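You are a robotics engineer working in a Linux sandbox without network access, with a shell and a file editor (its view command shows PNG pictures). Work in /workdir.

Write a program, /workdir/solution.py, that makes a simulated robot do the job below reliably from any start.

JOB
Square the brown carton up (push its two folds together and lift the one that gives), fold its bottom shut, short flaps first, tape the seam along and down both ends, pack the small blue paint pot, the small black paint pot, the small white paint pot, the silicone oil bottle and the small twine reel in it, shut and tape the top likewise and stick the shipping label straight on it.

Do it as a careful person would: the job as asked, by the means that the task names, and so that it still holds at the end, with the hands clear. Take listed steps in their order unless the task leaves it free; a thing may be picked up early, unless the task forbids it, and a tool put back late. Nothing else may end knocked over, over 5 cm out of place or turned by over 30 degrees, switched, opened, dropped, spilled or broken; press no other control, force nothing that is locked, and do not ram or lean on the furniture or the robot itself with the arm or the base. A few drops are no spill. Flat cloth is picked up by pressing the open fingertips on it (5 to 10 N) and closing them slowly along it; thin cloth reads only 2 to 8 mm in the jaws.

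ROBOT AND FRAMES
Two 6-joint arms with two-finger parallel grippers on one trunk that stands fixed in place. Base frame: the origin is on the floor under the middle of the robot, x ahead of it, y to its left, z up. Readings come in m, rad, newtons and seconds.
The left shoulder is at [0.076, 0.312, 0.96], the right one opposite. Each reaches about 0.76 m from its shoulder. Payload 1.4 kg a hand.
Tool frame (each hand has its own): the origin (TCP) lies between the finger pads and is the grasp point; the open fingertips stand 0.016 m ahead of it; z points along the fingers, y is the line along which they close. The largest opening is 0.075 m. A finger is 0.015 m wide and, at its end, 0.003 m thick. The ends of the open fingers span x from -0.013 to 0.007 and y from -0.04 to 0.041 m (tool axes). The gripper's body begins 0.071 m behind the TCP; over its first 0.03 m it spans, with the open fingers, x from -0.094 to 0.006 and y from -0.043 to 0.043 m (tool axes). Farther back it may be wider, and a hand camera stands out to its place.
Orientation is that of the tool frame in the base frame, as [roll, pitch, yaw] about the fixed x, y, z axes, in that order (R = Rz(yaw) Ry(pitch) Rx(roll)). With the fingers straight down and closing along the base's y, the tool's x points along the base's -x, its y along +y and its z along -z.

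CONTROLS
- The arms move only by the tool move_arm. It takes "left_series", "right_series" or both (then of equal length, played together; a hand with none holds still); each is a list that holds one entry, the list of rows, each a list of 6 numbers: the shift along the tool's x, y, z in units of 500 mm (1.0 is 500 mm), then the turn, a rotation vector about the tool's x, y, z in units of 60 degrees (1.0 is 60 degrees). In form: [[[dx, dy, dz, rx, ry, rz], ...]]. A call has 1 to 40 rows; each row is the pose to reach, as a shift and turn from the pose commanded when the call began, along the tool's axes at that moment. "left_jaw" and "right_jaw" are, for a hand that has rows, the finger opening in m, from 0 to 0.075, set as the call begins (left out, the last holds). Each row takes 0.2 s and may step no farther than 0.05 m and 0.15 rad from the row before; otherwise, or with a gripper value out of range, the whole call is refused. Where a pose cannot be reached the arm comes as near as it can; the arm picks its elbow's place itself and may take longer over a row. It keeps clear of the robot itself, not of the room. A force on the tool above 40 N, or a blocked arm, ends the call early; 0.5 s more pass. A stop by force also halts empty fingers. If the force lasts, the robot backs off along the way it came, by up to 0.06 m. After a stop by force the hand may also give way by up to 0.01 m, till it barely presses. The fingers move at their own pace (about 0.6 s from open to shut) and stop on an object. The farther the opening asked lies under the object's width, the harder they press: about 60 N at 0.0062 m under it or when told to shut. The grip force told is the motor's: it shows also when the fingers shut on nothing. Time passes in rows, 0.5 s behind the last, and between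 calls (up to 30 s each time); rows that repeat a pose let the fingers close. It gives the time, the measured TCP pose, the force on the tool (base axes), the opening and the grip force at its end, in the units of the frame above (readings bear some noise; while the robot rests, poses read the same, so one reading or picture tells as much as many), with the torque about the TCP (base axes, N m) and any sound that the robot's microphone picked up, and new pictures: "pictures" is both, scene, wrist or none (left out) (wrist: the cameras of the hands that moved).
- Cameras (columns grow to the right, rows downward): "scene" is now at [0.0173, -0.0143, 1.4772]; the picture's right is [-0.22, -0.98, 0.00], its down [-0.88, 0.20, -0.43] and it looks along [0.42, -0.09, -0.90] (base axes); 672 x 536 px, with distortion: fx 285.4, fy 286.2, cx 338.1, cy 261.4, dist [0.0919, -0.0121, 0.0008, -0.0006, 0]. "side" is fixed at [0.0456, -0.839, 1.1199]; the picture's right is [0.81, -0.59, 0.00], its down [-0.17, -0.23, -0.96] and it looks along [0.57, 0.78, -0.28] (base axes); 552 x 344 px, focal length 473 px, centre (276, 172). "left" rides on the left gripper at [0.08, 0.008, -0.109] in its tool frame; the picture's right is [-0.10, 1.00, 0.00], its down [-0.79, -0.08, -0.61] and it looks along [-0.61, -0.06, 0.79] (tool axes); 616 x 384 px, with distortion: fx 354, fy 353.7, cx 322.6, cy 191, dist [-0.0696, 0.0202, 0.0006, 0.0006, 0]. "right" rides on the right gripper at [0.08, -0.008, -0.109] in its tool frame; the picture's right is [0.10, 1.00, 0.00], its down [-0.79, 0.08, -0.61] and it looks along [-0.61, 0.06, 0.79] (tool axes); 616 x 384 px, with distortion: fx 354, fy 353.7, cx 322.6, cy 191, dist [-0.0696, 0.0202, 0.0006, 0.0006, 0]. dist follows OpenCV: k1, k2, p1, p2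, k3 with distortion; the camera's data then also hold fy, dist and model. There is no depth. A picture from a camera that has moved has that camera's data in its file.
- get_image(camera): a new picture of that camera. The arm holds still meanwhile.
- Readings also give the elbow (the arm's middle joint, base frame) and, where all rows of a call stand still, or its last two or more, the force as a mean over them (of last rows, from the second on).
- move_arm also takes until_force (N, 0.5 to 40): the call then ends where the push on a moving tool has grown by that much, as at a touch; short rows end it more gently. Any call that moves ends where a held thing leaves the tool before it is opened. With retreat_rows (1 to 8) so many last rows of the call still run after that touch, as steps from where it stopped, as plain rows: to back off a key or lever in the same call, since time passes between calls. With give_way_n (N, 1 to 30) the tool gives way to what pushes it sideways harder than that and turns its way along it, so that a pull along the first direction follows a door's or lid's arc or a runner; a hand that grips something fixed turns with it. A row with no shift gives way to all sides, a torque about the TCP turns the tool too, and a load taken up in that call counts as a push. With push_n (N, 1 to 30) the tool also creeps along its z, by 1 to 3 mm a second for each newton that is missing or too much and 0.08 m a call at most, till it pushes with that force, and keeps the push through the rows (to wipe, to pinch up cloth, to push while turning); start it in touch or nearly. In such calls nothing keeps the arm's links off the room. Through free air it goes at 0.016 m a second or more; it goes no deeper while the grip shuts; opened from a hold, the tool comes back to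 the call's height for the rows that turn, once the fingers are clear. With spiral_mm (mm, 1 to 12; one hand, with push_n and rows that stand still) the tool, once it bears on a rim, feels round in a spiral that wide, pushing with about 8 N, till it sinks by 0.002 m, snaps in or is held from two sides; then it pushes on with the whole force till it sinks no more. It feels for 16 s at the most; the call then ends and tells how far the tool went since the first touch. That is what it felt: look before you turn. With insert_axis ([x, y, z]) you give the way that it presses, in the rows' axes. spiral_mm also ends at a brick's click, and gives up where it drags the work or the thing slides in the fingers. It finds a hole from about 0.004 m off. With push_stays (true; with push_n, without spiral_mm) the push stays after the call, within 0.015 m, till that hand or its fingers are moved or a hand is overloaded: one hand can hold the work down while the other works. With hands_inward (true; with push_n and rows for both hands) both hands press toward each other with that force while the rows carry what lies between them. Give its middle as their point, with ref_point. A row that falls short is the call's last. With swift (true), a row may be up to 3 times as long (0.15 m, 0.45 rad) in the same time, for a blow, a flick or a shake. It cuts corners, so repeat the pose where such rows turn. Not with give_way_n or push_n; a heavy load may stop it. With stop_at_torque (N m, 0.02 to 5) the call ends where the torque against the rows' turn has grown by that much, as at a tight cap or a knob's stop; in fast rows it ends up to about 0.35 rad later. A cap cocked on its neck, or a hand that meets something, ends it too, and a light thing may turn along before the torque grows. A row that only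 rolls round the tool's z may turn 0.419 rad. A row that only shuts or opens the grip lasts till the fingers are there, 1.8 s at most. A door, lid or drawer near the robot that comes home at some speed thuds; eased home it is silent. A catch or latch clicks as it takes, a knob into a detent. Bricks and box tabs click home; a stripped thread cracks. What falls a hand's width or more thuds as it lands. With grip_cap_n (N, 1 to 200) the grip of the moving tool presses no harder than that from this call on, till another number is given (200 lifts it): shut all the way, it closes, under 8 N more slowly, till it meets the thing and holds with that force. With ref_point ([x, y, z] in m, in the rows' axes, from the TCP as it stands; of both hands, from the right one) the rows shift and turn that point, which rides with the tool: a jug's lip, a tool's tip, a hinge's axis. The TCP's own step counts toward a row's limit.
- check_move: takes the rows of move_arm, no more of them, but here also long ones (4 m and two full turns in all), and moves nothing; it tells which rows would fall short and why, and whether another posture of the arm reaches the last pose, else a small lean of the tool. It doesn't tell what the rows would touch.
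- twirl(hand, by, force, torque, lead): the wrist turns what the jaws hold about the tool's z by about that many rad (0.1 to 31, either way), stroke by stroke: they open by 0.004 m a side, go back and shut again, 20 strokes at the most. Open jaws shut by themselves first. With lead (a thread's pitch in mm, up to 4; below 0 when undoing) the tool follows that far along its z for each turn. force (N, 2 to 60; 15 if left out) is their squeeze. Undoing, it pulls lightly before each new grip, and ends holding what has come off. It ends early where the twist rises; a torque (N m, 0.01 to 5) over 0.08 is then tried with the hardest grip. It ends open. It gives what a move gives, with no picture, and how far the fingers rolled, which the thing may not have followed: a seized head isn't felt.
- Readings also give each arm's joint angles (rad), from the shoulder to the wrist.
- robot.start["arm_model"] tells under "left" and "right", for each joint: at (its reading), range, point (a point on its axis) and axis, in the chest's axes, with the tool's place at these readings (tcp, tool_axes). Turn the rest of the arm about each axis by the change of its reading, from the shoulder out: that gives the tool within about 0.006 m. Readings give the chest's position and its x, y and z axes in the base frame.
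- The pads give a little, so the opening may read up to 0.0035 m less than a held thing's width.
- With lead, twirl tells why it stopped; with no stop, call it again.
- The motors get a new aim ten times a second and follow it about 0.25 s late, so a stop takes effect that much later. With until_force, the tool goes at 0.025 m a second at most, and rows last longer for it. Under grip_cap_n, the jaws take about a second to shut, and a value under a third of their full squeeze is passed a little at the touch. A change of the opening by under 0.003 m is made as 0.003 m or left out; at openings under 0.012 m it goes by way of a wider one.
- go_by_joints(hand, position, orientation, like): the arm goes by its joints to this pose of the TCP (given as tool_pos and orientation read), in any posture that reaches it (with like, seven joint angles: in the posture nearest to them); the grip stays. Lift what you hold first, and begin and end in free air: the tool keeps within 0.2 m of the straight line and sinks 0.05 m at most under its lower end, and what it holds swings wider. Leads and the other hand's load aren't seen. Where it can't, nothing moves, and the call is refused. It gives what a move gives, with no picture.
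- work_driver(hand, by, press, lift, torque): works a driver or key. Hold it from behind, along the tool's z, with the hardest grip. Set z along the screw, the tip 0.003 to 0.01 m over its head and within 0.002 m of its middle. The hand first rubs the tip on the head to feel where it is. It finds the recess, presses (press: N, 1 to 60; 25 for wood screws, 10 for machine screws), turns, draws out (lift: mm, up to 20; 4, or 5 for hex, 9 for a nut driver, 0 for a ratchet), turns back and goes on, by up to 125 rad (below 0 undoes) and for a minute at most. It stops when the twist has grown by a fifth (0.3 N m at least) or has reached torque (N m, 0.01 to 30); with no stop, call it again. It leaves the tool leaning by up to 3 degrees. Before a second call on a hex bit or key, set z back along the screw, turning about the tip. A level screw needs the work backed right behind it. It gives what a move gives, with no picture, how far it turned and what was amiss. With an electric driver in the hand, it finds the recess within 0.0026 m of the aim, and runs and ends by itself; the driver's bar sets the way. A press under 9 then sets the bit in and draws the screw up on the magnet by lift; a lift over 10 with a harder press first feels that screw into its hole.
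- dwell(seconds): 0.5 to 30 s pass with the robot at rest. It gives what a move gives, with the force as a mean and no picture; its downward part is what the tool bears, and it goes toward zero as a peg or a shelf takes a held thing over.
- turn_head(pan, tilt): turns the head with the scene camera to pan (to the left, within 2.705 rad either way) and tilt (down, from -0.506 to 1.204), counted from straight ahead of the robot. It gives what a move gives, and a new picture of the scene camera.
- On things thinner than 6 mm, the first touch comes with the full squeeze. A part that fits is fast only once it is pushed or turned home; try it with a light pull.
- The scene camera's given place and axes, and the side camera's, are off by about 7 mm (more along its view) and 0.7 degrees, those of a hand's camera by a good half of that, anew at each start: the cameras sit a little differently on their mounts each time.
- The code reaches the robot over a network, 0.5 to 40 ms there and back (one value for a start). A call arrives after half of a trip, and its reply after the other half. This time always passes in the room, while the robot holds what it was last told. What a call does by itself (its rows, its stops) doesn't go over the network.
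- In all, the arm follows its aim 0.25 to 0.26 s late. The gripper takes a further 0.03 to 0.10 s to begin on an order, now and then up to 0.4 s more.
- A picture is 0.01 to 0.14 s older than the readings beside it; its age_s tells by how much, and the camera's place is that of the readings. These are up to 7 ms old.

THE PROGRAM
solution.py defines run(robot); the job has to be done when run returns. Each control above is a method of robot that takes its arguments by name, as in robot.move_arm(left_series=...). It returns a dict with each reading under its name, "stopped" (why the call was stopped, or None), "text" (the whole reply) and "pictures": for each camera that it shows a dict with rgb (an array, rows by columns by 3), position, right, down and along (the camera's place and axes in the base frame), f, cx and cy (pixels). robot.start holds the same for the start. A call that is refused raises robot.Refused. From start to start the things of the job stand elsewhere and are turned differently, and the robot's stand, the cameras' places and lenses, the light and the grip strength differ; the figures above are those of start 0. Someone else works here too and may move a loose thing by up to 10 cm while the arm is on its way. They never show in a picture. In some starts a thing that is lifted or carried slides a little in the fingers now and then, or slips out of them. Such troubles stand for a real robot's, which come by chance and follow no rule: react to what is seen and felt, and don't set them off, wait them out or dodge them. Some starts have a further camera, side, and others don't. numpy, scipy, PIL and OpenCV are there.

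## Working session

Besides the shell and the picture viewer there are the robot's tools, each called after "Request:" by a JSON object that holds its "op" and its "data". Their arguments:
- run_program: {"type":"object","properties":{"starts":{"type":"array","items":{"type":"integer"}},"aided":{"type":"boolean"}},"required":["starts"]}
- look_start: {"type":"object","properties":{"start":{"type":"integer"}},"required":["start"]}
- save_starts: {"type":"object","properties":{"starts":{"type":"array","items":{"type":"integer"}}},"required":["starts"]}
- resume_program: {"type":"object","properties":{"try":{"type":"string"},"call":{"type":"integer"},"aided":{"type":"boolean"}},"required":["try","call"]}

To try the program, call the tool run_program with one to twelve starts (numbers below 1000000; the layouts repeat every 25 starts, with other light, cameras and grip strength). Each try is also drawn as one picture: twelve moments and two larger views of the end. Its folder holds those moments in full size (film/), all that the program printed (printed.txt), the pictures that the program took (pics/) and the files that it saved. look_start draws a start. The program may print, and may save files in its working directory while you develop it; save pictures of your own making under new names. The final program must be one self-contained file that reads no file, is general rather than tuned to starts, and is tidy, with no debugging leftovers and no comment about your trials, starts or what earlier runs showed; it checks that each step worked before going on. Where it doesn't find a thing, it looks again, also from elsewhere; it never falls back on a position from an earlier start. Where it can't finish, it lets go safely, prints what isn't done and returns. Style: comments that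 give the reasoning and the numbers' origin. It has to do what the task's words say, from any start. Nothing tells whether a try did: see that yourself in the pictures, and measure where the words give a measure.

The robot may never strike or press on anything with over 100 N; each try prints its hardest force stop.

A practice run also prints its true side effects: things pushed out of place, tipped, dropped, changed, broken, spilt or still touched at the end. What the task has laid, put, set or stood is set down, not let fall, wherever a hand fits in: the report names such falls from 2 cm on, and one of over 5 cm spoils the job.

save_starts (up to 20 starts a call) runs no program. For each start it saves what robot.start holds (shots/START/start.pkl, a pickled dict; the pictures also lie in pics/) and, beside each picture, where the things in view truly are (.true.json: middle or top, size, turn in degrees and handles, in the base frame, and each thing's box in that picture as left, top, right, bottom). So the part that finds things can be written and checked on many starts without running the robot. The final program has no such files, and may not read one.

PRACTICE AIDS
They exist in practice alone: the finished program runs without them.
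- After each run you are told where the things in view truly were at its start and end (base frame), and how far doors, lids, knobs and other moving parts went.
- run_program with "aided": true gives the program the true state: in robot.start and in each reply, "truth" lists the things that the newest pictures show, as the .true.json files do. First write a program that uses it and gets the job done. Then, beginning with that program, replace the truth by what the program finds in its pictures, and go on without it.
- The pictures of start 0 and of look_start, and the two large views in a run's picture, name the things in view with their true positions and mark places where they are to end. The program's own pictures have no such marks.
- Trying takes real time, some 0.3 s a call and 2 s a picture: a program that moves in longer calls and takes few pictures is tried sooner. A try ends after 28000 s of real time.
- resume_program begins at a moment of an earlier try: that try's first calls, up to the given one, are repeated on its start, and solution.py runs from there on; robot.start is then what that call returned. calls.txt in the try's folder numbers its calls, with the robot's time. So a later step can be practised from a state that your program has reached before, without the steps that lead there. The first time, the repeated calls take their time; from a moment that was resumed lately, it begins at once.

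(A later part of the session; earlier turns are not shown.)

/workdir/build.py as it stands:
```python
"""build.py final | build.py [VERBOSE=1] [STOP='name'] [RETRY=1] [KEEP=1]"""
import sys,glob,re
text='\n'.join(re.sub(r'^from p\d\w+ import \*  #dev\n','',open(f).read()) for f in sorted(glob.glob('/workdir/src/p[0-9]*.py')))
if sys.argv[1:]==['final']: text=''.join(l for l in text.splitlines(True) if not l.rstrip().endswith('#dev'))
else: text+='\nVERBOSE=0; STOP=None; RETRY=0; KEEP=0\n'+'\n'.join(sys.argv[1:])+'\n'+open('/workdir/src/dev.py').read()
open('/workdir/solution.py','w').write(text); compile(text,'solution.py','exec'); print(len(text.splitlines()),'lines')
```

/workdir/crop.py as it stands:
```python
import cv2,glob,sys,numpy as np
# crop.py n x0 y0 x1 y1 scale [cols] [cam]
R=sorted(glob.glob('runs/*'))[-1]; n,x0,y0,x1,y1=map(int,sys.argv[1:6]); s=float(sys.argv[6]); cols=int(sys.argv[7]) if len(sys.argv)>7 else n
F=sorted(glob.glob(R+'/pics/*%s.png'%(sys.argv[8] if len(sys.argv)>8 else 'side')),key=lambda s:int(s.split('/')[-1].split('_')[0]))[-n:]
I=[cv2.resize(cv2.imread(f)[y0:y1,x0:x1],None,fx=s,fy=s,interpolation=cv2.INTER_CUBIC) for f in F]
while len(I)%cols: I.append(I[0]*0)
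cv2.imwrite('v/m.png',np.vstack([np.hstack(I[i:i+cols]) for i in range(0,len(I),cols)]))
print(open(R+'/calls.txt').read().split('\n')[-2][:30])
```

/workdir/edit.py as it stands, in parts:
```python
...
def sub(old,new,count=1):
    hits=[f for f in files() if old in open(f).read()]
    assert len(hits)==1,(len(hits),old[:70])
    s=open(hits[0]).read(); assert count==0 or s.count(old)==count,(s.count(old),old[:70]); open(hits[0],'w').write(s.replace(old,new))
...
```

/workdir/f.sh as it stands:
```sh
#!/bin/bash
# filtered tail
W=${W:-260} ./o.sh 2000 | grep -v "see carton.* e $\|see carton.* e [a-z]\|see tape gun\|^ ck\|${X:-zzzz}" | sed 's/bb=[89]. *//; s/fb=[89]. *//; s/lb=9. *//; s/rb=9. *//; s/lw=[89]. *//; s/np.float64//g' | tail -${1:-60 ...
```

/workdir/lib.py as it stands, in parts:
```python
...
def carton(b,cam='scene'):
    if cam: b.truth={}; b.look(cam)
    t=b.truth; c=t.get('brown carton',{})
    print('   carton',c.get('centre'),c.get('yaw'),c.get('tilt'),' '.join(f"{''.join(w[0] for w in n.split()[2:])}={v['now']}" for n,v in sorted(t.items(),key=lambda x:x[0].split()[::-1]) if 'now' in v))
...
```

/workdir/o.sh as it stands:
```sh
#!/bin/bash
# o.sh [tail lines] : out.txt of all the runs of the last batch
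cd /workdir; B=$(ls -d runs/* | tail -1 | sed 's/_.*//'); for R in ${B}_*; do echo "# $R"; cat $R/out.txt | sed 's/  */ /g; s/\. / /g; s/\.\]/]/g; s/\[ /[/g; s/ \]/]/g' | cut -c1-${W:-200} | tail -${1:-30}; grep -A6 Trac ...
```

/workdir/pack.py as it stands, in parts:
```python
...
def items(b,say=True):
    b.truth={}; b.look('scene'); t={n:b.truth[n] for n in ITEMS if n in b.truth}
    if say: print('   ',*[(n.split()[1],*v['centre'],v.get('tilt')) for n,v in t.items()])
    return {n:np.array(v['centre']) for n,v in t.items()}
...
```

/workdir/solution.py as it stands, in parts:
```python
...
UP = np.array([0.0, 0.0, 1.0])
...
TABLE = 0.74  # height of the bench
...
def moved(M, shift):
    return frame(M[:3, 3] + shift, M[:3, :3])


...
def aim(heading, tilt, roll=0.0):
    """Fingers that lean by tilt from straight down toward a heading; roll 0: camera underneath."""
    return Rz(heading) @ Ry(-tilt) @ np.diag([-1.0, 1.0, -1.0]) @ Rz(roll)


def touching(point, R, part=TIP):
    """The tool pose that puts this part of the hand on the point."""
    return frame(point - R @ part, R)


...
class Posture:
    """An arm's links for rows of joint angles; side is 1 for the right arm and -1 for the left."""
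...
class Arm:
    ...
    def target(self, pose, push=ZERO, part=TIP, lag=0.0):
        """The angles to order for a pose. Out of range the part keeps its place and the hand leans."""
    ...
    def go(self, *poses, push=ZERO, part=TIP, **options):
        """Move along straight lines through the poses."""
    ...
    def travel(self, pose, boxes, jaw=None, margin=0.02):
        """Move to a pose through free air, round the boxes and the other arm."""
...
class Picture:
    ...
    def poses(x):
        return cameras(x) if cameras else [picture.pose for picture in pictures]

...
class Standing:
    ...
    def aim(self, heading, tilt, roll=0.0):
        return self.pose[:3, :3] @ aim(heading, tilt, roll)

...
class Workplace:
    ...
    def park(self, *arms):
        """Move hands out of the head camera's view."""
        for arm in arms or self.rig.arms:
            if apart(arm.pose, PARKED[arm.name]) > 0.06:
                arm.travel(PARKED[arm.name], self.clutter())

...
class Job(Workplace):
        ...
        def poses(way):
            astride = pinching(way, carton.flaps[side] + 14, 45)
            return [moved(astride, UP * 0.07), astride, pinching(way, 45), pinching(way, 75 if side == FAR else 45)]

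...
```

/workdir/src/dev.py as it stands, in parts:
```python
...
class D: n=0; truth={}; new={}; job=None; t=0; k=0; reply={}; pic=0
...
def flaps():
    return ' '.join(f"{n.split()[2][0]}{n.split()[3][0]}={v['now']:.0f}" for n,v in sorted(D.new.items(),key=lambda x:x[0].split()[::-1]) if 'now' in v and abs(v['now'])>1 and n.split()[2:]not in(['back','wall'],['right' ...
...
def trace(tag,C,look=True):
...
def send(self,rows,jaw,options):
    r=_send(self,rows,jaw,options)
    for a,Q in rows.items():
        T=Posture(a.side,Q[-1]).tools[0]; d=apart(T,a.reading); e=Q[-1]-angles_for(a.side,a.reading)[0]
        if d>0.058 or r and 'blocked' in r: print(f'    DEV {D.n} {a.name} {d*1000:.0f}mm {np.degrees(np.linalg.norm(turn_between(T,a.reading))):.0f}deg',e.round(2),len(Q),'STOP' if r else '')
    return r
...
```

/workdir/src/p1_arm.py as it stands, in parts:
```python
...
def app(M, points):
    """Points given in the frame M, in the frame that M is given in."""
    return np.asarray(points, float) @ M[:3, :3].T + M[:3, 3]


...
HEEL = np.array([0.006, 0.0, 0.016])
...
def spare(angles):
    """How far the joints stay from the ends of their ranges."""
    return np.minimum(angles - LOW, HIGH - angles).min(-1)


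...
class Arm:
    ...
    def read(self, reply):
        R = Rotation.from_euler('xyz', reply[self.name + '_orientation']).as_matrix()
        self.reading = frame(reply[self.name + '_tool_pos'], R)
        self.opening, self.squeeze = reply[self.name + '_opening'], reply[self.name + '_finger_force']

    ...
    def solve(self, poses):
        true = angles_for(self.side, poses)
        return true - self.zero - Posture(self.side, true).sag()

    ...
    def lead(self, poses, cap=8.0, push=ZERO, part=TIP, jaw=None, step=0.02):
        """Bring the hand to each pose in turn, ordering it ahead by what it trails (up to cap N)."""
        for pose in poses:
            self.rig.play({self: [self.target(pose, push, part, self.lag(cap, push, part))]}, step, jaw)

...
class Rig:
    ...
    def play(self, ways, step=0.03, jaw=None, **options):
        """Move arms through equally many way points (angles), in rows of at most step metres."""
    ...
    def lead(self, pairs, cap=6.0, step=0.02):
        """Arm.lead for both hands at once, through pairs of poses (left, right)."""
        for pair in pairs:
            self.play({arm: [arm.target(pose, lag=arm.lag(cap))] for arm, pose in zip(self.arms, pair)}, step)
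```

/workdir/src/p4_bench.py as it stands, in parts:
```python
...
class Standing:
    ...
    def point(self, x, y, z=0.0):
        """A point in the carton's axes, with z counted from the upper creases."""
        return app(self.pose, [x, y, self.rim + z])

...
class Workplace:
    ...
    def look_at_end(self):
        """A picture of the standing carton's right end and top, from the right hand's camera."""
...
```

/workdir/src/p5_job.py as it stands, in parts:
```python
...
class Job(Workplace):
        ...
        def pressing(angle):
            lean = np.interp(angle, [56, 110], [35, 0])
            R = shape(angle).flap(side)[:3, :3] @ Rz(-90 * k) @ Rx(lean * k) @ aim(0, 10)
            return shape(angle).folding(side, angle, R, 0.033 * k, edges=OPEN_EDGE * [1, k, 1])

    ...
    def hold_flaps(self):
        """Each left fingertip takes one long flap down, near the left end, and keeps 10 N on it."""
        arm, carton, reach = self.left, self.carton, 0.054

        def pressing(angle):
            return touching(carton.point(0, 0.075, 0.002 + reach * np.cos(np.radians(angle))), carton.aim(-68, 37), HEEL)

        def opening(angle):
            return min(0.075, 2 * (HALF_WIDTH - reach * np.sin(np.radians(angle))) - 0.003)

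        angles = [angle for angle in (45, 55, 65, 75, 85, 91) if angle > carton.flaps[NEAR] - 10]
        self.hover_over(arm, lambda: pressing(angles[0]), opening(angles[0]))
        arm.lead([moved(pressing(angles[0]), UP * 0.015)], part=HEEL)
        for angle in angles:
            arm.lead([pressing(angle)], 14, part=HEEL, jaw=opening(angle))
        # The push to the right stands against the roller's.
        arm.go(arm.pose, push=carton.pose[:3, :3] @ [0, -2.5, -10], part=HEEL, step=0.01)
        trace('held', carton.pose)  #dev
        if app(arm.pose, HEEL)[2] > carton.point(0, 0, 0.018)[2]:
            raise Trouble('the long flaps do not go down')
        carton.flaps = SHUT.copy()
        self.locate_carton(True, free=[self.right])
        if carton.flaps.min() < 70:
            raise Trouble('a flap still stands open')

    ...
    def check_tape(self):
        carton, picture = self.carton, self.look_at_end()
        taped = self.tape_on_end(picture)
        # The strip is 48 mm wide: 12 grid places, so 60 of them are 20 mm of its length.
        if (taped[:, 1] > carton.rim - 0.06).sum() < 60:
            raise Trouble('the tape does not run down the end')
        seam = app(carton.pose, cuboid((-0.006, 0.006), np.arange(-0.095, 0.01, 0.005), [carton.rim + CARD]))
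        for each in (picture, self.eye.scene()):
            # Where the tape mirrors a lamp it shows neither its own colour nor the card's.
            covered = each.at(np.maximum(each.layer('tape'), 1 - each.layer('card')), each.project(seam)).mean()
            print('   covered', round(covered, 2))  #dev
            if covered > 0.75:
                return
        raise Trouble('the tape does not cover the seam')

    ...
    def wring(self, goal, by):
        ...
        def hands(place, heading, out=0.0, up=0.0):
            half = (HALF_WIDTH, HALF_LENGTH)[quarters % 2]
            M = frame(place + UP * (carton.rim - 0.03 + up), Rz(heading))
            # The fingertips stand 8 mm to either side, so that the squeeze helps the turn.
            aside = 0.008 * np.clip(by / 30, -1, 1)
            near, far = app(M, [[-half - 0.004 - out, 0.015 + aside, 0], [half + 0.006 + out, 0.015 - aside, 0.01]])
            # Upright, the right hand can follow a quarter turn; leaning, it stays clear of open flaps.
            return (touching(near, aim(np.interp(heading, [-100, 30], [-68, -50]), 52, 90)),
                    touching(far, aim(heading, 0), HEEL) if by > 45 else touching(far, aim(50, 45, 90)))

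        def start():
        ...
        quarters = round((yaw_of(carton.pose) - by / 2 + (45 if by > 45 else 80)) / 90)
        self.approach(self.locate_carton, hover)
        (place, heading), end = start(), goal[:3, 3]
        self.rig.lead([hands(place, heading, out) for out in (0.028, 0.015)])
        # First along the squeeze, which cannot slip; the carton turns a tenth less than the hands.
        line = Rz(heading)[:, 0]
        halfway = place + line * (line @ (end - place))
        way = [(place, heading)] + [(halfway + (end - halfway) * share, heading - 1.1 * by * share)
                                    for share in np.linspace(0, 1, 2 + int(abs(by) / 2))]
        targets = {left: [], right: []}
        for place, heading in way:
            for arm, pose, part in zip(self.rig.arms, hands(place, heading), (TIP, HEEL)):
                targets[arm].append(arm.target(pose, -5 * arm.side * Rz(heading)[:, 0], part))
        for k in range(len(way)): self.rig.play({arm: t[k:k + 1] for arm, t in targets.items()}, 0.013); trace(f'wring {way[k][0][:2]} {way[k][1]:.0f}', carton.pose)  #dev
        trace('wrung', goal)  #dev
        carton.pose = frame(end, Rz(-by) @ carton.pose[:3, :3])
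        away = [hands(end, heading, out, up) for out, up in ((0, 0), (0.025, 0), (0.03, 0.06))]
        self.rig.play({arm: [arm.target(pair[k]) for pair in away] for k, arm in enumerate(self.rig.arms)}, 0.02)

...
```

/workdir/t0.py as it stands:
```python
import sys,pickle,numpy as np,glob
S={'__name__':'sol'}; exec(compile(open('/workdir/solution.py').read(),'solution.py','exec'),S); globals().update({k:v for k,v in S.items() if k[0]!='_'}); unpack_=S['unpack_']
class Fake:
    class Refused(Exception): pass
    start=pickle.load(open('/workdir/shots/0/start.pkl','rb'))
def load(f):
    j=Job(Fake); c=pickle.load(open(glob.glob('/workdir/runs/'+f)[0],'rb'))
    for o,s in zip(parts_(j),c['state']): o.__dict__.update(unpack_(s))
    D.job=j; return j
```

```bash
cd /workdir && cat > /tmp/e.py <<'E'
from edit import *
sub("2 + int(abs(by) / 2))]","2 + int(abs(by) / 10))]")
sub("""        for k in range(len(way)): self.rig.play({arm: t[k:k + 1] for arm, t in targets.items()}, 0.013); trace(f'wring {way[k][0][:2]} {way[k][1]:.0f}', carton.pose)  #dev
""","""        self.rig.play(targets, 0.006)
""")
sub("""            arm.lead([pressing(angle)], 14, part=HEEL, jaw=opening(angle))
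""","""            arm.lead([pressing(angle)], 14, part=HEEL, jaw=opening(angle))
            trace(f'hold {angle}', carton.pose)  #dev
""")
sub("""        trace('held', carton.pose)  #dev
        if app""","""        trace('held', carton.pose)  #dev
        self.look_at_end(); print({n: (v['centre'], v.get('size'), v.get('pivot'), v.get('tilt')) for n, v in D.new.items() if 'carton' in n or 'pot' in n or 'reel' in n or 'oil' in n})  #dev
        if app""")
E
python3 /tmp/e.py; python3 build.py VERBOSE=2 "STOP='turn the carton round for the rest of the top seam'"
```

```text
2262 lines
```

Request:
{"op": "resume_program", "data": {"try": "088_start0", "call": 835, "aided": true}}

```text
start 0: the program ran to its end; ended at 1192 s after 8 calls; force stops 0; side effects: small twine reel was let fall 2 cm into its place; picture: runs/091_start0/film.png
truly, at the start (base frame, m): brown carton middle [0.503, -0.131, 0.742], turned -96.0 degrees; small blue paint pot middle [0.487, 0.254, 0.776], turned -89.0 degrees; brown carton inside top [0.459, -0.126, 0.821], turned -96.0 degrees; small black paint pot middle [0.499, 0.177, 0.776], turned -81.0 degrees; small white paint pot middle [0.512, 0.1, 0.776], turned -73.0 degrees; silicone oil bottle middle [0.413, 0.209, 0.783], turned -81.0 degrees; small twine reel middle [0.428, 0.12, 0.772], turned 99.0 degrees; shipping label middle [0.621, 0.033, 0.815], turned -87.0 degrees; brown carton left bottom flap middle [0.42, -0.095, 0.748], turned to 0.0 degrees (shut 90.0, open 0.0); brown carton front bottom flap middle [0.414, -0.122, 0.742], turned to 0.0 degrees (shut 90.0, open 0.0); brown carton back bottom flap middle [0.397, -0.276, 0.751], turned to 0.0 degrees (shut 90.0, open 0.0); brown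 carton left wall middle [0.506, -0.104, 0.748], turned to 2.0 degrees (shut 90.0, open 0.0); brown carton right bottom flap middle [0.398, -0.303, 0.744], turned to -0.0 degrees (shut 90.0, open 0.0); brown carton back wall middle [0.487, -0.285, 0.751], turned to 178.0 degrees (shut 90.0, open 0.0); brown carton right wall middle [0.484, -0.313, 0.744], turned to 2.0 degrees (shut 90.0, open 0.0); brown carton left top flap middle [0.592, -0.113, 0.748], turned to 0.0 degrees (shut 90.0, open 0.0)
truly, at the end (base frame, m): brown carton middle [0.395, -0.234, 0.792], turned 88.0 degrees; small white paint pot middle [0.515, -0.238, 0.773], turned -127.0 degrees; shipping label middle [0.621, 0.033, 0.815], turned -87.0 degrees; brown carton right wall middle [0.478, -0.126, 0.792], turned to 87.5 degrees (shut 90.0, open 0.0); brown carton left wall middle [0.472, -0.34, 0.792], turned to 87.5 degrees (shut 90.0, open 0.0); brown carton left top flap middle [0.472, -0.3, 0.84], turned to 88.7 degrees (shut 90.0, open 0.0); brown carton right top flap middle [0.478, -0.165, 0.836], turned to 94.7 degrees (shut 90.0, open 0.0); brown carton front top flap middle [0.425, -0.235, 0.869], turned to 48.1 degrees (shut 90.0, open 0.0); brown carton back top flap middle [0.529, -0.231, 0.874], turned to 38.8 degrees (shut 90.0, open 0.0); brown carton front bottom flap middle [0.435, -0.235, 0.742], turned to 90.0 degrees (shut 90.0, open 0.0); brown carton back wall middle [0.554, -0.232, 0.792], turned to 92.5 degrees (shut 90.0, open 0.0); label feeder middle [0.647, 0.035, 0.777], turned -87.0 degrees; order board middle [0.458, 0.17, 0.743], turned -81.0 degrees; red tape gun middle [0.368, -0.744, 0.769], turned -1.0 degrees
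truly, parts that move: brown carton left bottom flap turns from 90 (shut) to 0 (open) degrees: 0 at the start, 0 to 0 on the way, 0 at the end; brown carton front bottom flap turns from 90 (shut) to 0 (open) degrees: 0 at the start, 0 to 90 on the way, 90 at the end; brown carton back bottom flap turns from 90 (shut) to 0 (open) degrees: 0 at the start, 0 to 0 on the way, 0 at the end; brown carton left wall turns from 90 (shut) to 0 (open) degrees: 2 at the start, 2 to 87.5 on the way, 87.5 at the end; brown carton right bottom flap turns from 90 (shut) to 0 (open) degrees: -0 at the start, -0 to -0 on the way, -0 at the end; brown carton back wall turns from 90 (shut) to 0 (open) degrees: 178 at the start, 92.5 to 178 on the way, 92.5 at the end; brown carton right wall turns from 90 (shut) to 0 (open) degrees: 2 at the start, 2 to 87.5 on the way, 87.5 at the end; brown carton left top flap turns from 90 (shut) to 0 (open) degrees: 0 at the start, 0 to 88.7 on the way, 88.7 at the end
```

```bash
cd /workdir && W=1500 ./f.sh 40 | sed 's/brown carton //g'; python3 crop.py 1 0 0 616 384 1.6 1 right
```

```text
# runs/091_start0
resumed /workdir/runs/090_start0/ck0835.pkl
== 835 t1173 (0s) tape the first half of the top seam
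 840 see carton [0.475 -0.213] -13 [96 56 96 50 89] 0.89 0.88 0.8 e [-1 13] bt=39 ft=48 lt=89 rt=95 
 STOP stopped in row 22 (left hand): the arm was blocked (hand on something outside); the comman
 DEV 843 left 49mm 8deg [0.04 -0.02 -0 -0.07 -0.06 -0] 22 STOP
 DEV 843 right 33mm 8deg [0.04 0.01 -0 0.05 -0.1 0.04] 22 STOP
FAILED 843 a move was stopped in row 22 (left hand): the arm was blocked (hand on something outside); the commanded pose is now the measured one ['tape_half:1826', 'place_carton:2231', 'place_carton:2085', 'wring:2069', 'play:507']Traceback (most recent call last):
  File "/workdir/crop.py", line 7, in <module>
    cv2.imwrite('v/m.png',np.vstack([np.hstack(I[i:i+cols]) for i in range(0,len(I),cols)]))
                          ~~~~~~~~~^^^^^^^^^^^^^^^^^^^^^^^^^^^^^^^^^^^^^^^^^^^^^^^^^^^^^^^^
    return _nx.concatenate(arrs, 0, dtype=dtype, casting=casting)
           ~~~~~~~~~~~~~~~^^^^^^^^^^^^^^^^^^^^^^^^^^^^^^^^^^^^^^^
ValueError: need at least one array to concatenate
```

View /workdir/v/m.png

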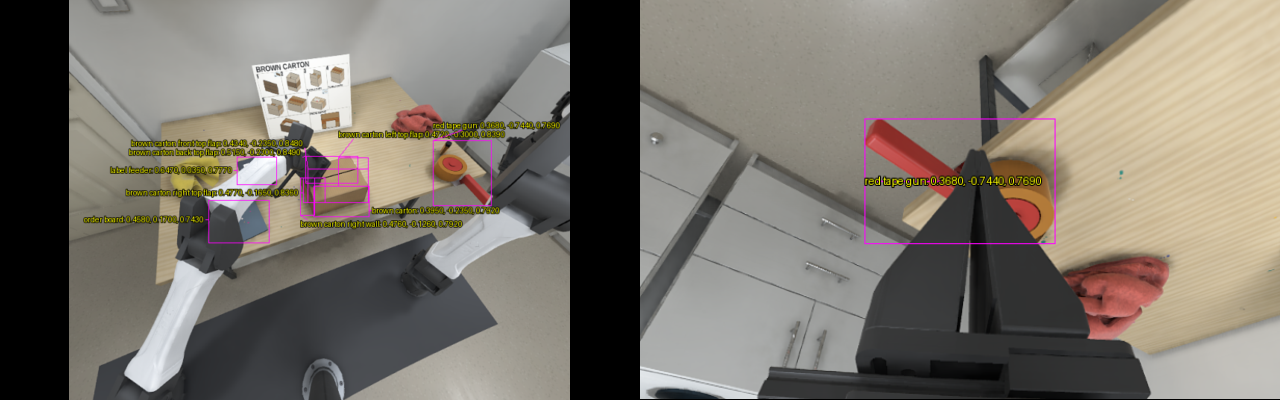

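```bash
cd /workdir && for r in 079_start0 085_start0 065_start15 057_start15; do echo $r; grep -B2 -A1 "arm was blocked" runs/$r/out.txt | cut -c1-190 | head -5; done; tail -1 runs/088_start0/calls.txt; cat > /tmp/blk.py <<'E'

def run(robot):
    sys.stdout=open('out.txt','w',buffering=1); j=D.job=Job(robot); a=j.left; j.park()
    def tr(tag,*poses,**o):
        p0=a.reading; s0=a.sent; n=D.n
        try: a.rig.play({a:[a.target(p) for p in poses]},**o); r='ok'
        except Trouble as e: r=str(e)[11:60]
        T=Posture(a.side,a.target(poses[-1])).tools[0]
        print(tag,r,'dev',((T-a.reading)[:3,3]*1000).round(),'cmd',((T-s0)[:3,3]*1000).round(),'moved',((a.reading-p0)[:3,3]*1000).round(),np.round(D.reply['left_ft_force']))
    for R in (aim(-68,37),aim(-68,52,90)):
        P=touching([0.42,-0.12,TABLE+0.006],R); a.travel(moved(P,UP*0.12),[],0); a.go(P)
        for d in (0.04,0.05,0.06,0.075):
            for step in (0.045,0.008):
                tr(f'down {d} {step}',moved(P,-UP*d),step=step); a.go(moved(P,UP*0.02)); a.go(P)
        tr('down',moved(P,-UP*0.04))
        for d in (0.02,0.04,0.02,0.0): tr(f'side {d}',moved(P,[-d,0,-0.04]),step=0.01)
        a.go(moved(P,UP*0.05))
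E
python3 build.py VERBOSE=1; cat /tmp/blk.py >> solution.py
```

```text
079_start0
   265 see carton [ 0.461 -0.223] 6 [ 88.  45.  95. -11.  95.] 0.99 0.82 0.8 e [-5. 14.] bb=-7 fb=24 lb=91 rb=92 lw=88
    278 half r [ 63.   6. 249.] o0 F[ 2.  1. 18.] bb=-5 fb=24 lb=91 rb=92 bt=-5 lw=88 c[ 0.331 -0.246  0.869] t90
    STOP stopped in row 2 (right hand): the arm was blocked (hand on something outside); the comman
FAILED 279 a move was stopped in row 2 (right hand): the arm was blocked (hand on something outside); the commanded pose is now the measured one ['fold_flaps:1632', 'fold_far_flap:1622', 'fo
085_start0
    513 grip r [ 0.  3. 43.] o36 F[ 0. -0.  2.] rb=95 rt=2 c[ 0.523 -0.238  0.742] t0 aint pot [  7. -11.  30.] t0 y62 aint pot [ 36. 147.  36.] t0 y-81 aint pot [49. 70. 36.] t0 y-73
   516 see carton [ 0.471 -0.221] 2 [91.  0. -4. -4.  8.] 0.93 0.80 0.6 e [-6. 14.] rb=95 rt=2 lw=88
    STOP stopped in row 2 (right hand): the arm was blocked (hand on something outside); the comman
FAILED 521 a move was stopped in row 2 (right hand): the arm was blocked (hand on something outside); the commanded pose is now the measured one ['<lambda>:2072', 'pack:1894', 'lead:442', 'p
065_start15
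  SHORT left row 1 (row 1: the arm would meet the robot's body; short by 0.013 m and 0.035 rad)
  SHORT left row 1 (row 1: the arm would meet the robot's body; short by 0.014 m and 0.052 rad)
  STOP stopped in row 3 (left hand): the arm was blocked (hand on something outside); the commanded po
[30] t839.2  left p [ 0.493 -0.121  0.87 ] err [ 14.  -40.1  80.7] [-10.6 -10.3  -4.4] F [-3.4, 1.0, 11.0] o 0.0 27.6 
057_start15
   r off [ 1. -0.  6.] F [-0.2, 0.1, -4.0]
(0 2.0 -3 -113 49) (0 4.2 5 -111 55) (0 5.7 -5 -110 61) (0 3.2 0 -110 71) (0 4.6 1 -110 82) (0 1.1 0 -111 87) (0 2.9 0 -111 92) (0 1.8 0 -111 97) (0 2.5 0 -111 101) (0 2.7 2 -110 107) (0 2.6
(90 -0.1 -8 -109 108) (90 1.7 -29 -112 77) (90 0.8 5 -111 73) (90 1.8 5 -108 70) (90 1.2 -1 -103 60) (90 1.9 0 -101 53) (90 1.2 1 -100 48) (90 1.8 1 -100 43) (90 1.2 0 -100 38) (90 1.7 0 -10
(90 4.7 5 -113 13)   STOP stopped in row 13 (right hand): the arm was blocked; the commanded pose is now the measured one
(90 5.7 -4 -118 13) (90 11.6 -8 -103 10) (90 8.7 -3 -92 11) (90 8.6 -5 -81 11) (90 9.1 -6 -73 11) (90 5.5 -5 -63 11) (90 7.6 -4 -48 12) 
843 1189.5 s move_arm
2261 lines
```

Request:
{"op": "run_program", "data": {"starts": [0]}}

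```text
start 0: the program crashed; ended at 51 s after 36 calls; force stops 3, the hardest at 44 N; side effects: none; picture: runs/092_start0/film.png
truly, at the start (base frame, m): brown carton middle [0.503, -0.131, 0.742], turned -96.0 degrees; small blue paint pot middle [0.487, 0.254, 0.776], turned -89.0 degrees; brown carton inside top [0.459, -0.126, 0.821], turned -96.0 degrees; small black paint pot middle [0.499, 0.177, 0.776], turned -81.0 degrees; small white paint pot middle [0.512, 0.1, 0.776], turned -73.0 degrees; silicone oil bottle middle [0.413, 0.209, 0.783], turned -81.0 degrees; small twine reel middle [0.428, 0.12, 0.772], turned 99.0 degrees; shipping label middle [0.621, 0.033, 0.815], turned -87.0 degrees; brown carton left bottom flap middle [0.42, -0.095, 0.748], turned to 0.0 degrees (shut 90.0, open 0.0); brown carton front bottom flap middle [0.414, -0.122, 0.742], turned to 0.0 degrees (shut 90.0, open 0.0); brown carton back bottom flap middle [0.397, -0.276, 0.751], turned to 0.0 degrees (shut 90.0, open 0.0); brown carton left wall middle [0.506, -0.104, 0.748], turned to 2.0 degrees (shut 90.0, open 0.0); brown carton right bottom flap middle [0.398, -0.303, 0.744], turned to -0.0 degrees (shut 90.0, open 0.0); brown carton back wall middle [0.487, -0.285, 0.751], turned to 178.0 degrees (shut 90.0, open 0.0); brown carton right wall middle [0.484, -0.313, 0.744], turned to 2.0 degrees (shut 90.0, open 0.0); brown carton left top flap middle [0.592, -0.113, 0.748], turned to 0.0 degrees (shut 90.0, open 0.0)
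truly, at the end (base frame, m): brown carton middle [0.569, -0.209, 0.742], turned -97.0 degrees; small blue paint pot middle [0.487, 0.254, 0.776], turned -89.0 degrees; brown carton inside top [0.524, -0.204, 0.821], turned -97.0 degrees; small black paint pot middle [0.499, 0.177, 0.776], turned -81.0 degrees; small white paint pot middle [0.512, 0.1, 0.776], turned -73.0 degrees; silicone oil bottle middle [0.413, 0.209, 0.783], turned -81.0 degrees; small twine reel middle [0.428, 0.12, 0.772], turned 99.0 degrees; shipping label middle [0.621, 0.033, 0.815], turned -87.0 degrees; brown carton left bottom flap middle [0.486, -0.172, 0.748], turned to 0.5 degrees (shut 90.0, open 0.0); brown carton front bottom flap middle [0.479, -0.199, 0.742], turned to -0.1 degrees (shut 90.0, open 0.0); brown carton left wall middle [0.572, -0.182, 0.748], turned to 2.0 degrees (shut 90.0, open 0.0); brown carton left top flap middle [0.657, -0.192, 0.748], turned to 0.0 degrees (shut 90.0, open 0.0); label feeder middle [0.647, 0.035, 0.777], turned -87.0 degrees; brown carton back bottom flap middle [0.461, -0.353, 0.751], turned to 0.0 degrees (shut 90.0, open 0.0); brown carton front top flap middle [0.658, -0.22, 0.742], turned to 0.1 degrees (shut 90.0, open 0.0); order board middle [0.458, 0.17, 0.743], turned -81.0 degrees
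truly, parts that move: brown carton left bottom flap turns from 90 (shut) to 0 (open) degrees: 0 at the start, 0 to 0.6 on the way, 0.5 at the end; brown carton front bottom flap turns from 90 (shut) to 0 (open) degrees: 0 at the start, -0.1 to 0 on the way, -0.1 at the end; brown carton back bottom flap turns from 90 (shut) to 0 (open) degrees: 0 at the start, 0 to 0 on the way, 0 at the end; brown carton left wall turns from 90 (shut) to 0 (open) degrees: 2 at the start, 2 to 2 on the way, 2 at the end; brown carton right bottom flap turns from 90 (shut) to 0 (open) degrees: -0 at the start, -0 to 0.1 on the way, 0.1 at the end; brown carton back wall turns from 90 (shut) to 0 (open) degrees: 178 at the start, 178 to 178 on the way, 178 at the end; brown carton right wall turns from 90 (shut) to 0 (open) degrees: 2 at the start, 2 to 2 on the way, 2 at the end; brown carton left top flap turns from 90 (shut) to 0 (open) degrees: 0 at the start, 0 to 0 on the way, 0 at the end
Traceback (most recent call last):
  File "solution.py", line 2272, in run
    P=touching([0.42,-0.12,TABLE+0.006],R); a.travel(moved(P,UP*0.12),[],0); a.go(P)
                                                                             ~~~~^^^
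  File "solution.py", line 437, in go
    self.rig.play({self: way}, **options)
    ~~~~~~~~~~~~~^^^^^^^^^^^^^^^^^^^^^^^^
  File "solution.py", line 507, in play
    raise Trouble(f'a move was {stopped}')
<run_path>.Trouble: a move was stopped in row 6 (left hand): the force on the tool passed its limit at 40 N (the readings are from after the stop); the commanded pose is now the measured one
```

```bash
cd /workdir && grep -v "DEV\|STOP" runs/092*/out.txt | cut -c1-170
```

```text
down 0.04 0.045 ok dev [-21.  28. -57.] cmd [  0.  -0. -40.] moved [ 18. -23.  -1.] [-3.  4. 10.]
down 0.04 0.008 ok dev [-19.  29. -57.] cmd [  0.  -0. -40.] moved [ 14. -18.  -2.] [-4.  5. 14.]
down 0.05 0.045 ok dev [-24.  34. -66.] cmd [  0.  -0. -50.] moved [ 22. -25.  -1.] [-4.  4. 12.]
down 0.05 0.008 ok dev [-24.  33. -66.] cmd [  0.  -0. -50.] moved [ 21. -24.  -1.] [-3.  3. 13.]
down 0.06 0.045 ok dev [-29.  39. -75.] cmd [  0.  -0. -60.] moved [ 26. -32.  -2.] [-3.  5. 13.]
down 0.06 0.008 ok dev [  0.   6. -63.] cmd [  0.  -0. -60.] moved [ -2.   0. -10.] [-11.  15.  27.]
down 0.075 0.045 stopped in row 2 (left hand): the force on the to dev [  4.  -2. -83.] cmd [  0.  -0. -75.] moved [-2.  1. -0.] [0. 3. 6.]
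down 0.075 0.008 stopped in row 10 (left hand): the force on the t dev [ -2.   3. -83.] cmd [  0.  -0. -75.] moved [-0.  0.  0.] [ 0. -1.  1.]
down ok dev [ -1.   1. -45.] cmd [  0.  -0. -40.] moved [ 0.  0. -3.] [-10.  11.  21.]
side 0.02 ok dev [-18.   2. -45.] cmd [-20.  -0.  -0.] moved [-3. -1.  1.] [-6. 11. 23.]
side 0.04 ok dev [-35.   3. -46.] cmd [-20.  -0.  -0.] moved [-4. -1.  1.] [-4. 12. 23.]
side 0.02 ok dev [-17.   3. -45.] cmd [20.  0.  0.] moved [ 2.  1. -1.] [-8. 11. 21.]
side 0.0 ok dev [ -0.   1. -44.] cmd [20.  0.  0.] moved [ 3.  1. -1.] [-10.  12.  23.]
```

```bash
cd /workdir && cat > /tmp/e.py <<'E'
from edit import *
sub("self.rig.play(targets, 0.006)","self.rig.play(targets, 0.013)")
sub("""            return (touching(near, aim(np.interp(heading, [-100, 30], [-68, -50]), 52, 90)),
                    touching(far, aim(heading, 0), HEEL) if by > 45 else touching(far, aim(50, 45, 90)))
""","""            if by > 45:
                return (touching(near, aim(np.interp(heading, [-100, 30], [-68, -50]), 52, 90)),
                        touching(far, aim(heading, 0), HEEL))
            return touching(near, aim(-72, 48, -90)), touching(far, aim(50, 45, 90))
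""")
sub("""            # Upright, the right hand can follow a quarter turn; leaning, it stays clear of open flaps.
""","""            # Upright, the right hand can follow a quarter turn; leaning, both stay clear of open flaps.
""")
E
python3 /tmp/e.py; python3 build.py VERBOSE=2 "STOP='turn the carton round for the rest of the top seam'"; cat > /tmp/t.py <<'E'
exec(open('t0.py').read())
j=load('088*/ck0835.pkl')
for h,t in ((-80,52),(-72,48),(-65,48),(-72,40)):
  print(h,t,[round(float(spare(j.left.solve(touching([x,y+0.109,TABLE+z],aim(h,t,-90))))[0]),2) for x in (0.43,0.47,0.53) for y in (-0.17,-0.225,-0.3) for z in (0.07,0.147)])
E
python3 /tmp/t.py
```

```text
2264 lines
-80 52 [0.85, 0.85, 0.92, 0.92, 0.86, 0.79, 0.82, 0.82, 0.89, 0.85, 0.59, 0.5, 0.66, 0.56, 0.44, 0.32, -0.22, -0.22]
-72 48 [1.0, 1.0, 0.99, 0.99, 0.9, 0.83, 0.97, 0.97, 1.0, 0.92, 0.67, 0.57, 0.79, 0.69, 0.58, 0.47, -0.05, -0.22]
-65 48 [0.96, 0.96, 0.88, 0.88, 0.79, 0.79, 1.0, 1.0, 0.92, 0.92, 0.79, 0.7, 0.93, 0.84, 0.74, 0.64, 0.3, 0.12]
-72 40 [1.09, 1.09, 1.03, 0.95, 0.71, 0.58, 1.02, 0.91, 0.83, 0.7, 0.4, 0.2, 0.59, 0.44, 0.31, 0.03, -0.22, -0.22]
```

```bash
cd /workdir && sed -i 's/aim(-72, 48, -90)/aim(-68, 48, -90)/' src/p5_job.py && python3 build.py VERBOSE=2 "STOP='turn the carton round for the rest of the top seam'"
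```

```text
2264 lines
```

Request:
{"op": "resume_program", "data": {"try": "088_start0", "call": 835, "aided": true}}

```text
start 0: the program ran to its end; ended at 1308 s after 94 calls; force stops 0; side effects: small twine reel was let fall 2 cm into its place; picture: runs/093_start0/film.png
truly, at the start (base frame, m): brown carton middle [0.503, -0.131, 0.742], turned -96.0 degrees; small blue paint pot middle [0.487, 0.254, 0.776], turned -89.0 degrees; brown carton inside top [0.459, -0.126, 0.821], turned -96.0 degrees; small black paint pot middle [0.499, 0.177, 0.776], turned -81.0 degrees; small white paint pot middle [0.512, 0.1, 0.776], turned -73.0 degrees; silicone oil bottle middle [0.413, 0.209, 0.783], turned -81.0 degrees; small twine reel middle [0.428, 0.12, 0.772], turned 99.0 degrees; shipping label middle [0.621, 0.033, 0.815], turned -87.0 degrees; brown carton left bottom flap middle [0.42, -0.095, 0.748], turned to 0.0 degrees (shut 90.0, open 0.0); brown carton front bottom flap middle [0.414, -0.122, 0.742], turned to 0.0 degrees (shut 90.0, open 0.0); brown carton back bottom flap middle [0.397, -0.276, 0.751], turned to 0.0 degrees (shut 90.0, open 0.0); brown carton left wall middle [0.506, -0.104, 0.748], turned to 2.0 degrees (shut 90.0, open 0.0); brown carton right bottom flap middle [0.398, -0.303, 0.744], turned to -0.0 degrees (shut 90.0, open 0.0); brown carton back wall middle [0.487, -0.285, 0.751], turned to 178.0 degrees (shut 90.0, open 0.0); brown carton right wall middle [0.484, -0.313, 0.744], turned to 2.0 degrees (shut 90.0, open 0.0); brown carton left top flap middle [0.592, -0.113, 0.748], turned to 0.0 degrees (shut 90.0, open 0.0)
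truly, at the end (base frame, m): brown carton middle [0.402, -0.228, 0.792], turned 86.0 degrees; shipping label middle [0.621, 0.033, 0.815], turned -87.0 degrees; red tape gun middle [0.363, -0.74, 0.769], turned -2.0 degrees; brown carton left wall middle [0.473, -0.337, 0.792], turned to 87.5 degrees (shut 90.0, open 0.0); brown carton left top flap middle [0.474, -0.298, 0.839], turned to 89.9 degrees (shut 90.0, open 0.0)
truly, parts that move: brown carton left bottom flap turns from 90 (shut) to 0 (open) degrees: 0 at the start, 0 to 89.7 on the way, 89.7 at the end; brown carton front bottom flap turns from 90 (shut) to 0 (open) degrees: 0 at the start, 0 to 90 on the way, 90 at the end; brown carton back bottom flap turns from 90 (shut) to 0 (open) degrees: 0 at the start, 0 to 0 on the way, 0 at the end; brown carton left wall turns from 90 (shut) to 0 (open) degrees: 2 at the start, 2 to 87.5 on the way, 87.5 at the end; brown carton right bottom flap turns from 90 (shut) to 0 (open) degrees: -0 at the start, -0 to -0 on the way, -0 at the end; brown carton back wall turns from 90 (shut) to 0 (open) degrees: 178 at the start, 92.5 to 178 on the way, 92.5 at the end; brown carton right wall turns from 90 (shut) to 0 (open) degrees: 2 at the start, 2 to 87.5 on the way, 87.5 at the end; brown carton left top flap turns from 90 (shut) to 0 (open) degrees: 0 at the start, 0 to 89.9 on the way, 89.9 at the end
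```

```bash
cd /workdir && W=1500 ./f.sh 40 | sed 's/brown carton //g'; python3 crop.py 1 0 0 616 384 1.6 1 right
```

```text
# runs/093_start0
resumed /workdir/runs/091_start0/ck0835.pkl
== 835 t1173 (0s) tape the first half of the top seam
 840 see carton [0.475 -0.213] -13 [96 56 96 50 89] 0.90 0.89 0.8 e [-1 13] bt=39 ft=48 lt=89 rt=95 
 844 wrung l [19 114 68] o0 F[2 5 -2] r [16 -115 75] o0 F[-1 -5 -2] bt=39 ft=48 lt=89 rt=95 c[0.398 -0.234 0.792] t90
 851 see carton [0.473 -0.22] -1 [94 51 96 52 89] 0.95 0.85 0.6 e [-5 14] bt=39 ft=48 lt=89 rt=95 
 854 hold 45 l [7 63 147] o75 F[3 -1 2] bt=61 ft=52 lt=89 rt=95 c[0.402 -0.23 0.792] t90
 856 hold 55 l [5 64 147] o64 F[-1 1 1] bt=63 ft=53 lt=89 rt=95 c[0.402 -0.23 0.792] t90
 858 hold 65 l [7 63 141] o54 F[2 -2 4] bt=69 ft=62 lt=89 rt=95 c[0.402 -0.23 0.792] t90
 860 hold 75 l [7 62 135] o47 F[2 -2 6] bt=75 ft=70 lt=89 rt=95 c[0.402 -0.23 0.792] t90
 DEV 861 left 70mm 12deg [0 0.05 0.05 0.1 0.03 0.01] 2 
 862 hold 85 l [6 62 126] o44 F[1 -0 6] bt=82 ft=80 lt=90 rt=95 c[0.402 -0.23 0.792] t90
 DEV 863 left 87mm 14deg [0 0.07 0.05 0.12 0.03 0.01] 1 
 864 hold 91 l [7 62 126] o44 F[1 -2 7] bt=84 ft=81 lt=90 rt=95 c[0.402 -0.23 0.792] t90
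 DEV 865 left 77mm 12deg [0.01 0.07 0.05 0.09 -0 0.01] 2 
 866 held l [5 61 122] o44 F[0 1 6] bt=86 ft=85 lt=90 rt=95 c[0.402 -0.23 0.792] t90
{'brown carton': ([0.402, -0.23, 0.792], [0.21, 0.101, 0.004], None, 90), 'small white paint pot': ([0.522, -0.241, 0.773], [0.044, 0.044, 0.06], None, 0), 'right top flap': ([0.488, -0.166, 0.836], None, [0.49, -0.127, 0.839], None), 'right wall': ([0.49, -0.127, 0.792], None, [0.412, -0.126, 0.792], None), 'front top flap': ([0.442, -0.233, 0.847], None, [0.402, -0.23, 0.843], None), 'back top flap': ([0.522, -0.233, 0.846], None, [0.561, -0.236, 0.843], None), 'back wall': ([0.561, -0.236, 0.792], None, [0.567, -0.131, 0.792], None), 'left wall': ([0.474, -0.34, 0.792], None, [0.551, -0.341, 0.792], None), 'left top flap': ([0.475, -0.3, 0.839], None, [0.474, -0.34, 0.839], None), 'front bottom flap': ([0.442, -0.233, 0.742], None, [0.402, -0.23, 0.742], None), 'left bottom flap': ([0.475, -0.3, 0.745], None, [0.474, -0.34, 0.746], None)}
 870 see carton [0.477 -0.219] -3 [94 90 90 90 90] 0.99 0.75 0.7 e [-5 14] bt=86 ft=85 lt=90 rt=95 
 884 held [1 -0 -2] [-0.1 -0.9 -0.2] 0.7 roller moved [2 -1 -1] ('e', array([9., 13., -6]), array([5., 11., -6]))
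(1 0 -126 -55) (1 1 -125 -55r) (1 1 -125 -55) heard 891 snap, rip
(1 -5 -124 -53r) (1 -3 -123 -41r) DEV 893 right 59mm 13deg [0.04 -0.03 -0.03 -0.05 -0.12 0.15] 3 
(1 1 -123 -26) DEV 894 right 58mm 13deg [0.04 -0.03 -0.04 -0.05 -0.12 0.15] 2 
(1 3 -123 -15r) (1 2 -123 -11) (0 0 -120 -11) (0 2 -122 12) (0 0 -121 23) (0 1 -105 27) (-1 -8 -103 13) (-1 -6 -103 14r) 902 corner l [-4 62 117] o44 F[2 -0 6] r [17 -135 327] o22 F[-0 -1 2] bt=90 ft=90 lt=90 rt=95 c[0.402 -0.228 0.792] t90
(-1 -1 -96 13) (-1 2 -78 14r) (-1 3 -65 14r) (-1 2 -47 15r) (-1 2 -38 15r) (-1 2 -25 15) (-1 2 -12 15r) (-1 2 1 15r) (-1 0 14 15) (-1 0 26 16r) (-1 -1 37 16r) 916 laid r [20 62 330] o22 F[-1 -2 3] bt=90 ft=90 lt=90 rt=95 c[0.402 -0.228 0.792] t90
 heard 917 snap
 heard 13 2
 end 313 [-0.02 -0.107 0] [0.028 -0.107 0.096] [0.004 -0.107 0.048]
 covered 0.9
== 929 t1308 (135s) turn the carton round for the rest of the top seam
929 1307.9 s get_image
```

```bash
cd /workdir && python3 crop.py 1 0 0 616 384 1.5 1 right; grep -h "heard [0-9]* [0-9]$\|snap, rip\|rip, snap" runs/08[1-7]*/out.txt | cut -c1-200
```

```text
929 1307.9 s get_image
(0 -5 -124 -62) (0 -3 -123 -62) (0 -1 -123 -60) (0 6 -123 -46) (0 3 -122 -38) (0 2 -119 -29) (0 2 -117 -18) (0 2 -116 -8) (0 2 -115 -2) (0 0 -115 4) (0 0 -115 6) (0 6 -109 20) (0 5 -108 21) (0 -15 -74
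   heard 6 1
   heard 8 1
   heard 9 1
   heard 8 1
```

View /workdir/v/m.png

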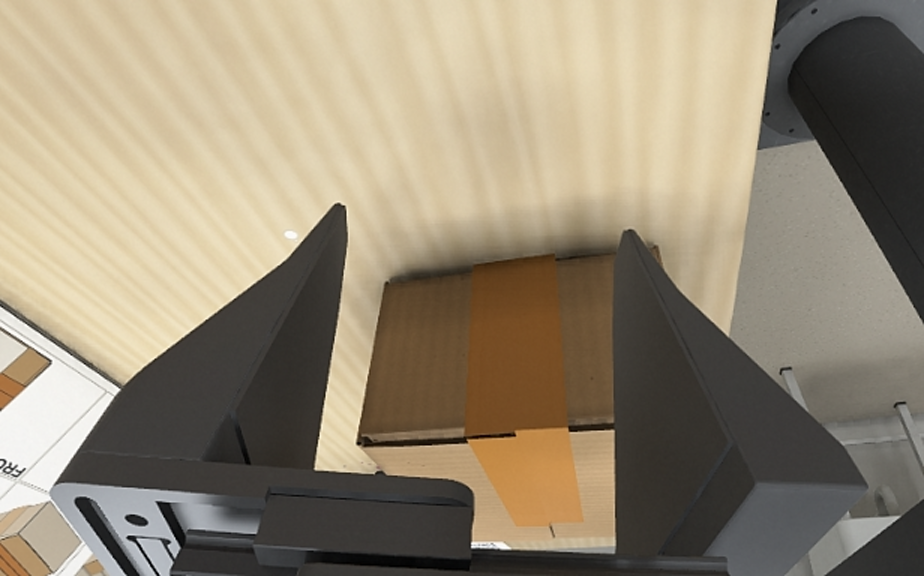

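```bash
cd /workdir && cat > /tmp/e.py <<'E'
from edit import *
import re
s=open('src/p5_job.py').read(); s=re.sub(r"        self.look_at_end\(\); print.*\n","",s); s=s.replace("            trace(f'hold {angle}', carton.pose)  #dev\n",""); open('src/p5_job.py','w').write(s)
sub("""        if app(arm.pose, HEEL)[2] > carton.point(0, 0, 0.018)[2]:
""","""        # The short flaps under them may keep them 10 degrees up, till the roller comes.
        if app(arm.pose, HEEL)[2] > carton.point(0, 0, 0.027)[2]:
""")
sub("(taped[:, 1] > carton.rim - 0.06).sum() < 60","(taped[:, 1] > carton.rim - 0.04).sum() < 72")
sub("so 60 of them are 20 mm of its length","so 72 of them are 24 mm of its length")
sub("if d>0.058 or r","if d>0.1 or r")
E
python3 /tmp/e.py; python3 build.py VERBOSE=2
```

```text
2262 lines
```

Request:
{"op": "resume_program", "data": {"try": "093_start0", "call": 929, "aided": true}}

```text
start 0: the program ran to its end; ended at 1577 s after 167 calls; force stops 0; side effects: none; picture: runs/094_start0/film.png
truly, at the start (base frame, m): brown carton middle [0.503, -0.131, 0.742], turned -96.0 degrees; small blue paint pot middle [0.487, 0.254, 0.776], turned -89.0 degrees; brown carton inside top [0.459, -0.126, 0.821], turned -96.0 degrees; small black paint pot middle [0.499, 0.177, 0.776], turned -81.0 degrees; small white paint pot middle [0.512, 0.1, 0.776], turned -73.0 degrees; silicone oil bottle middle [0.413, 0.209, 0.783], turned -81.0 degrees; small twine reel middle [0.428, 0.12, 0.772], turned 99.0 degrees; shipping label middle [0.621, 0.033, 0.815], turned -87.0 degrees; brown carton left bottom flap middle [0.42, -0.095, 0.748], turned to 0.0 degrees (shut 90.0, open 0.0); brown carton front bottom flap middle [0.414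, -0.122, 0.742], turned to 0.0 degrees (shut 90.0, open 0.0); brown carton back bottom flap middle [0.397, -0.276, 0.751], turned to 0.0 degrees (shut 90.0, open 0.0); brown carton left wall middle [0.506, -0.104, 0.748], turned to 2.0 degrees (shut 90.0, open 0.0); brown carton right bottom flap middle [0.398, -0.303, 0.744], turned to -0.0 degrees (shut 90.0, open 0.0); brown carton back wall middle [0.487, -0.285, 0.751], turned to 178.0 degrees (shut 90.0, open 0.0); brown carton right wall middle [0.484, -0.313, 0.744], turned to 2.0 degrees (shut 90.0, open 0.0); brown carton left top flap middle [0.592, -0.113, 0.748], turned to 0.0 degrees (shut 90.0, open 0.0)
truly, at the end (base frame, m): shipping label middle [0.452, -0.236, 0.845], turned 180.0 degrees; red tape gun middle [0.519, -0.58, 0.769], turned -5.0 degrees; brown carton right wall middle [0.472, -0.342, 0.792], turned to 87.5 degrees (shut 90.0, open 0.0); brown carton right top flap middle [0.471, -0.303, 0.836], turned to 94.4 degrees (shut 90.0, open 0.0); brown carton back top flap middle [0.434, -0.238, 0.843], turned to 90.3 degrees (shut 90.0, open 0.0)
truly, parts that move: brown carton left bottom flap turns from 90 (shut) to 0 (open) degrees: 0 at the start, 0 to 0 on the way, 0 at the end; brown carton front bottom flap turns from 90 (shut) to 0 (open) degrees: 0 at the start, 0 to 90 on the way, 90 at the end; brown carton back bottom flap turns from 90 (shut) to 0 (open) degrees: 0 at the start, 0 to 90 on the way, 90 at the end; brown carton left wall turns from 90 (shut) to 0 (open) degrees: 2 at the start, 2 to 87.5 on the way, 87.5 at the end; brown carton right bottom flap turns from 90 (shut) to 0 (open) degrees: -0 at the start, -0 to -0 on the way, -0 at the end; brown carton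 back wall turns from 90 (shut) to 0 (open) degrees: 178 at the start, 92.5 to 178 on the way, 92.5 at the end; brown carton right wall turns from 90 (shut) to 0 (open) degrees: 2 at the start, 2 to 87.5 on the way, 87.5 at the end; brown carton left top flap turns from 90 (shut) to 0 (open) degrees: 0 at the start, 0 to 90 on the way, 90 at the end
```

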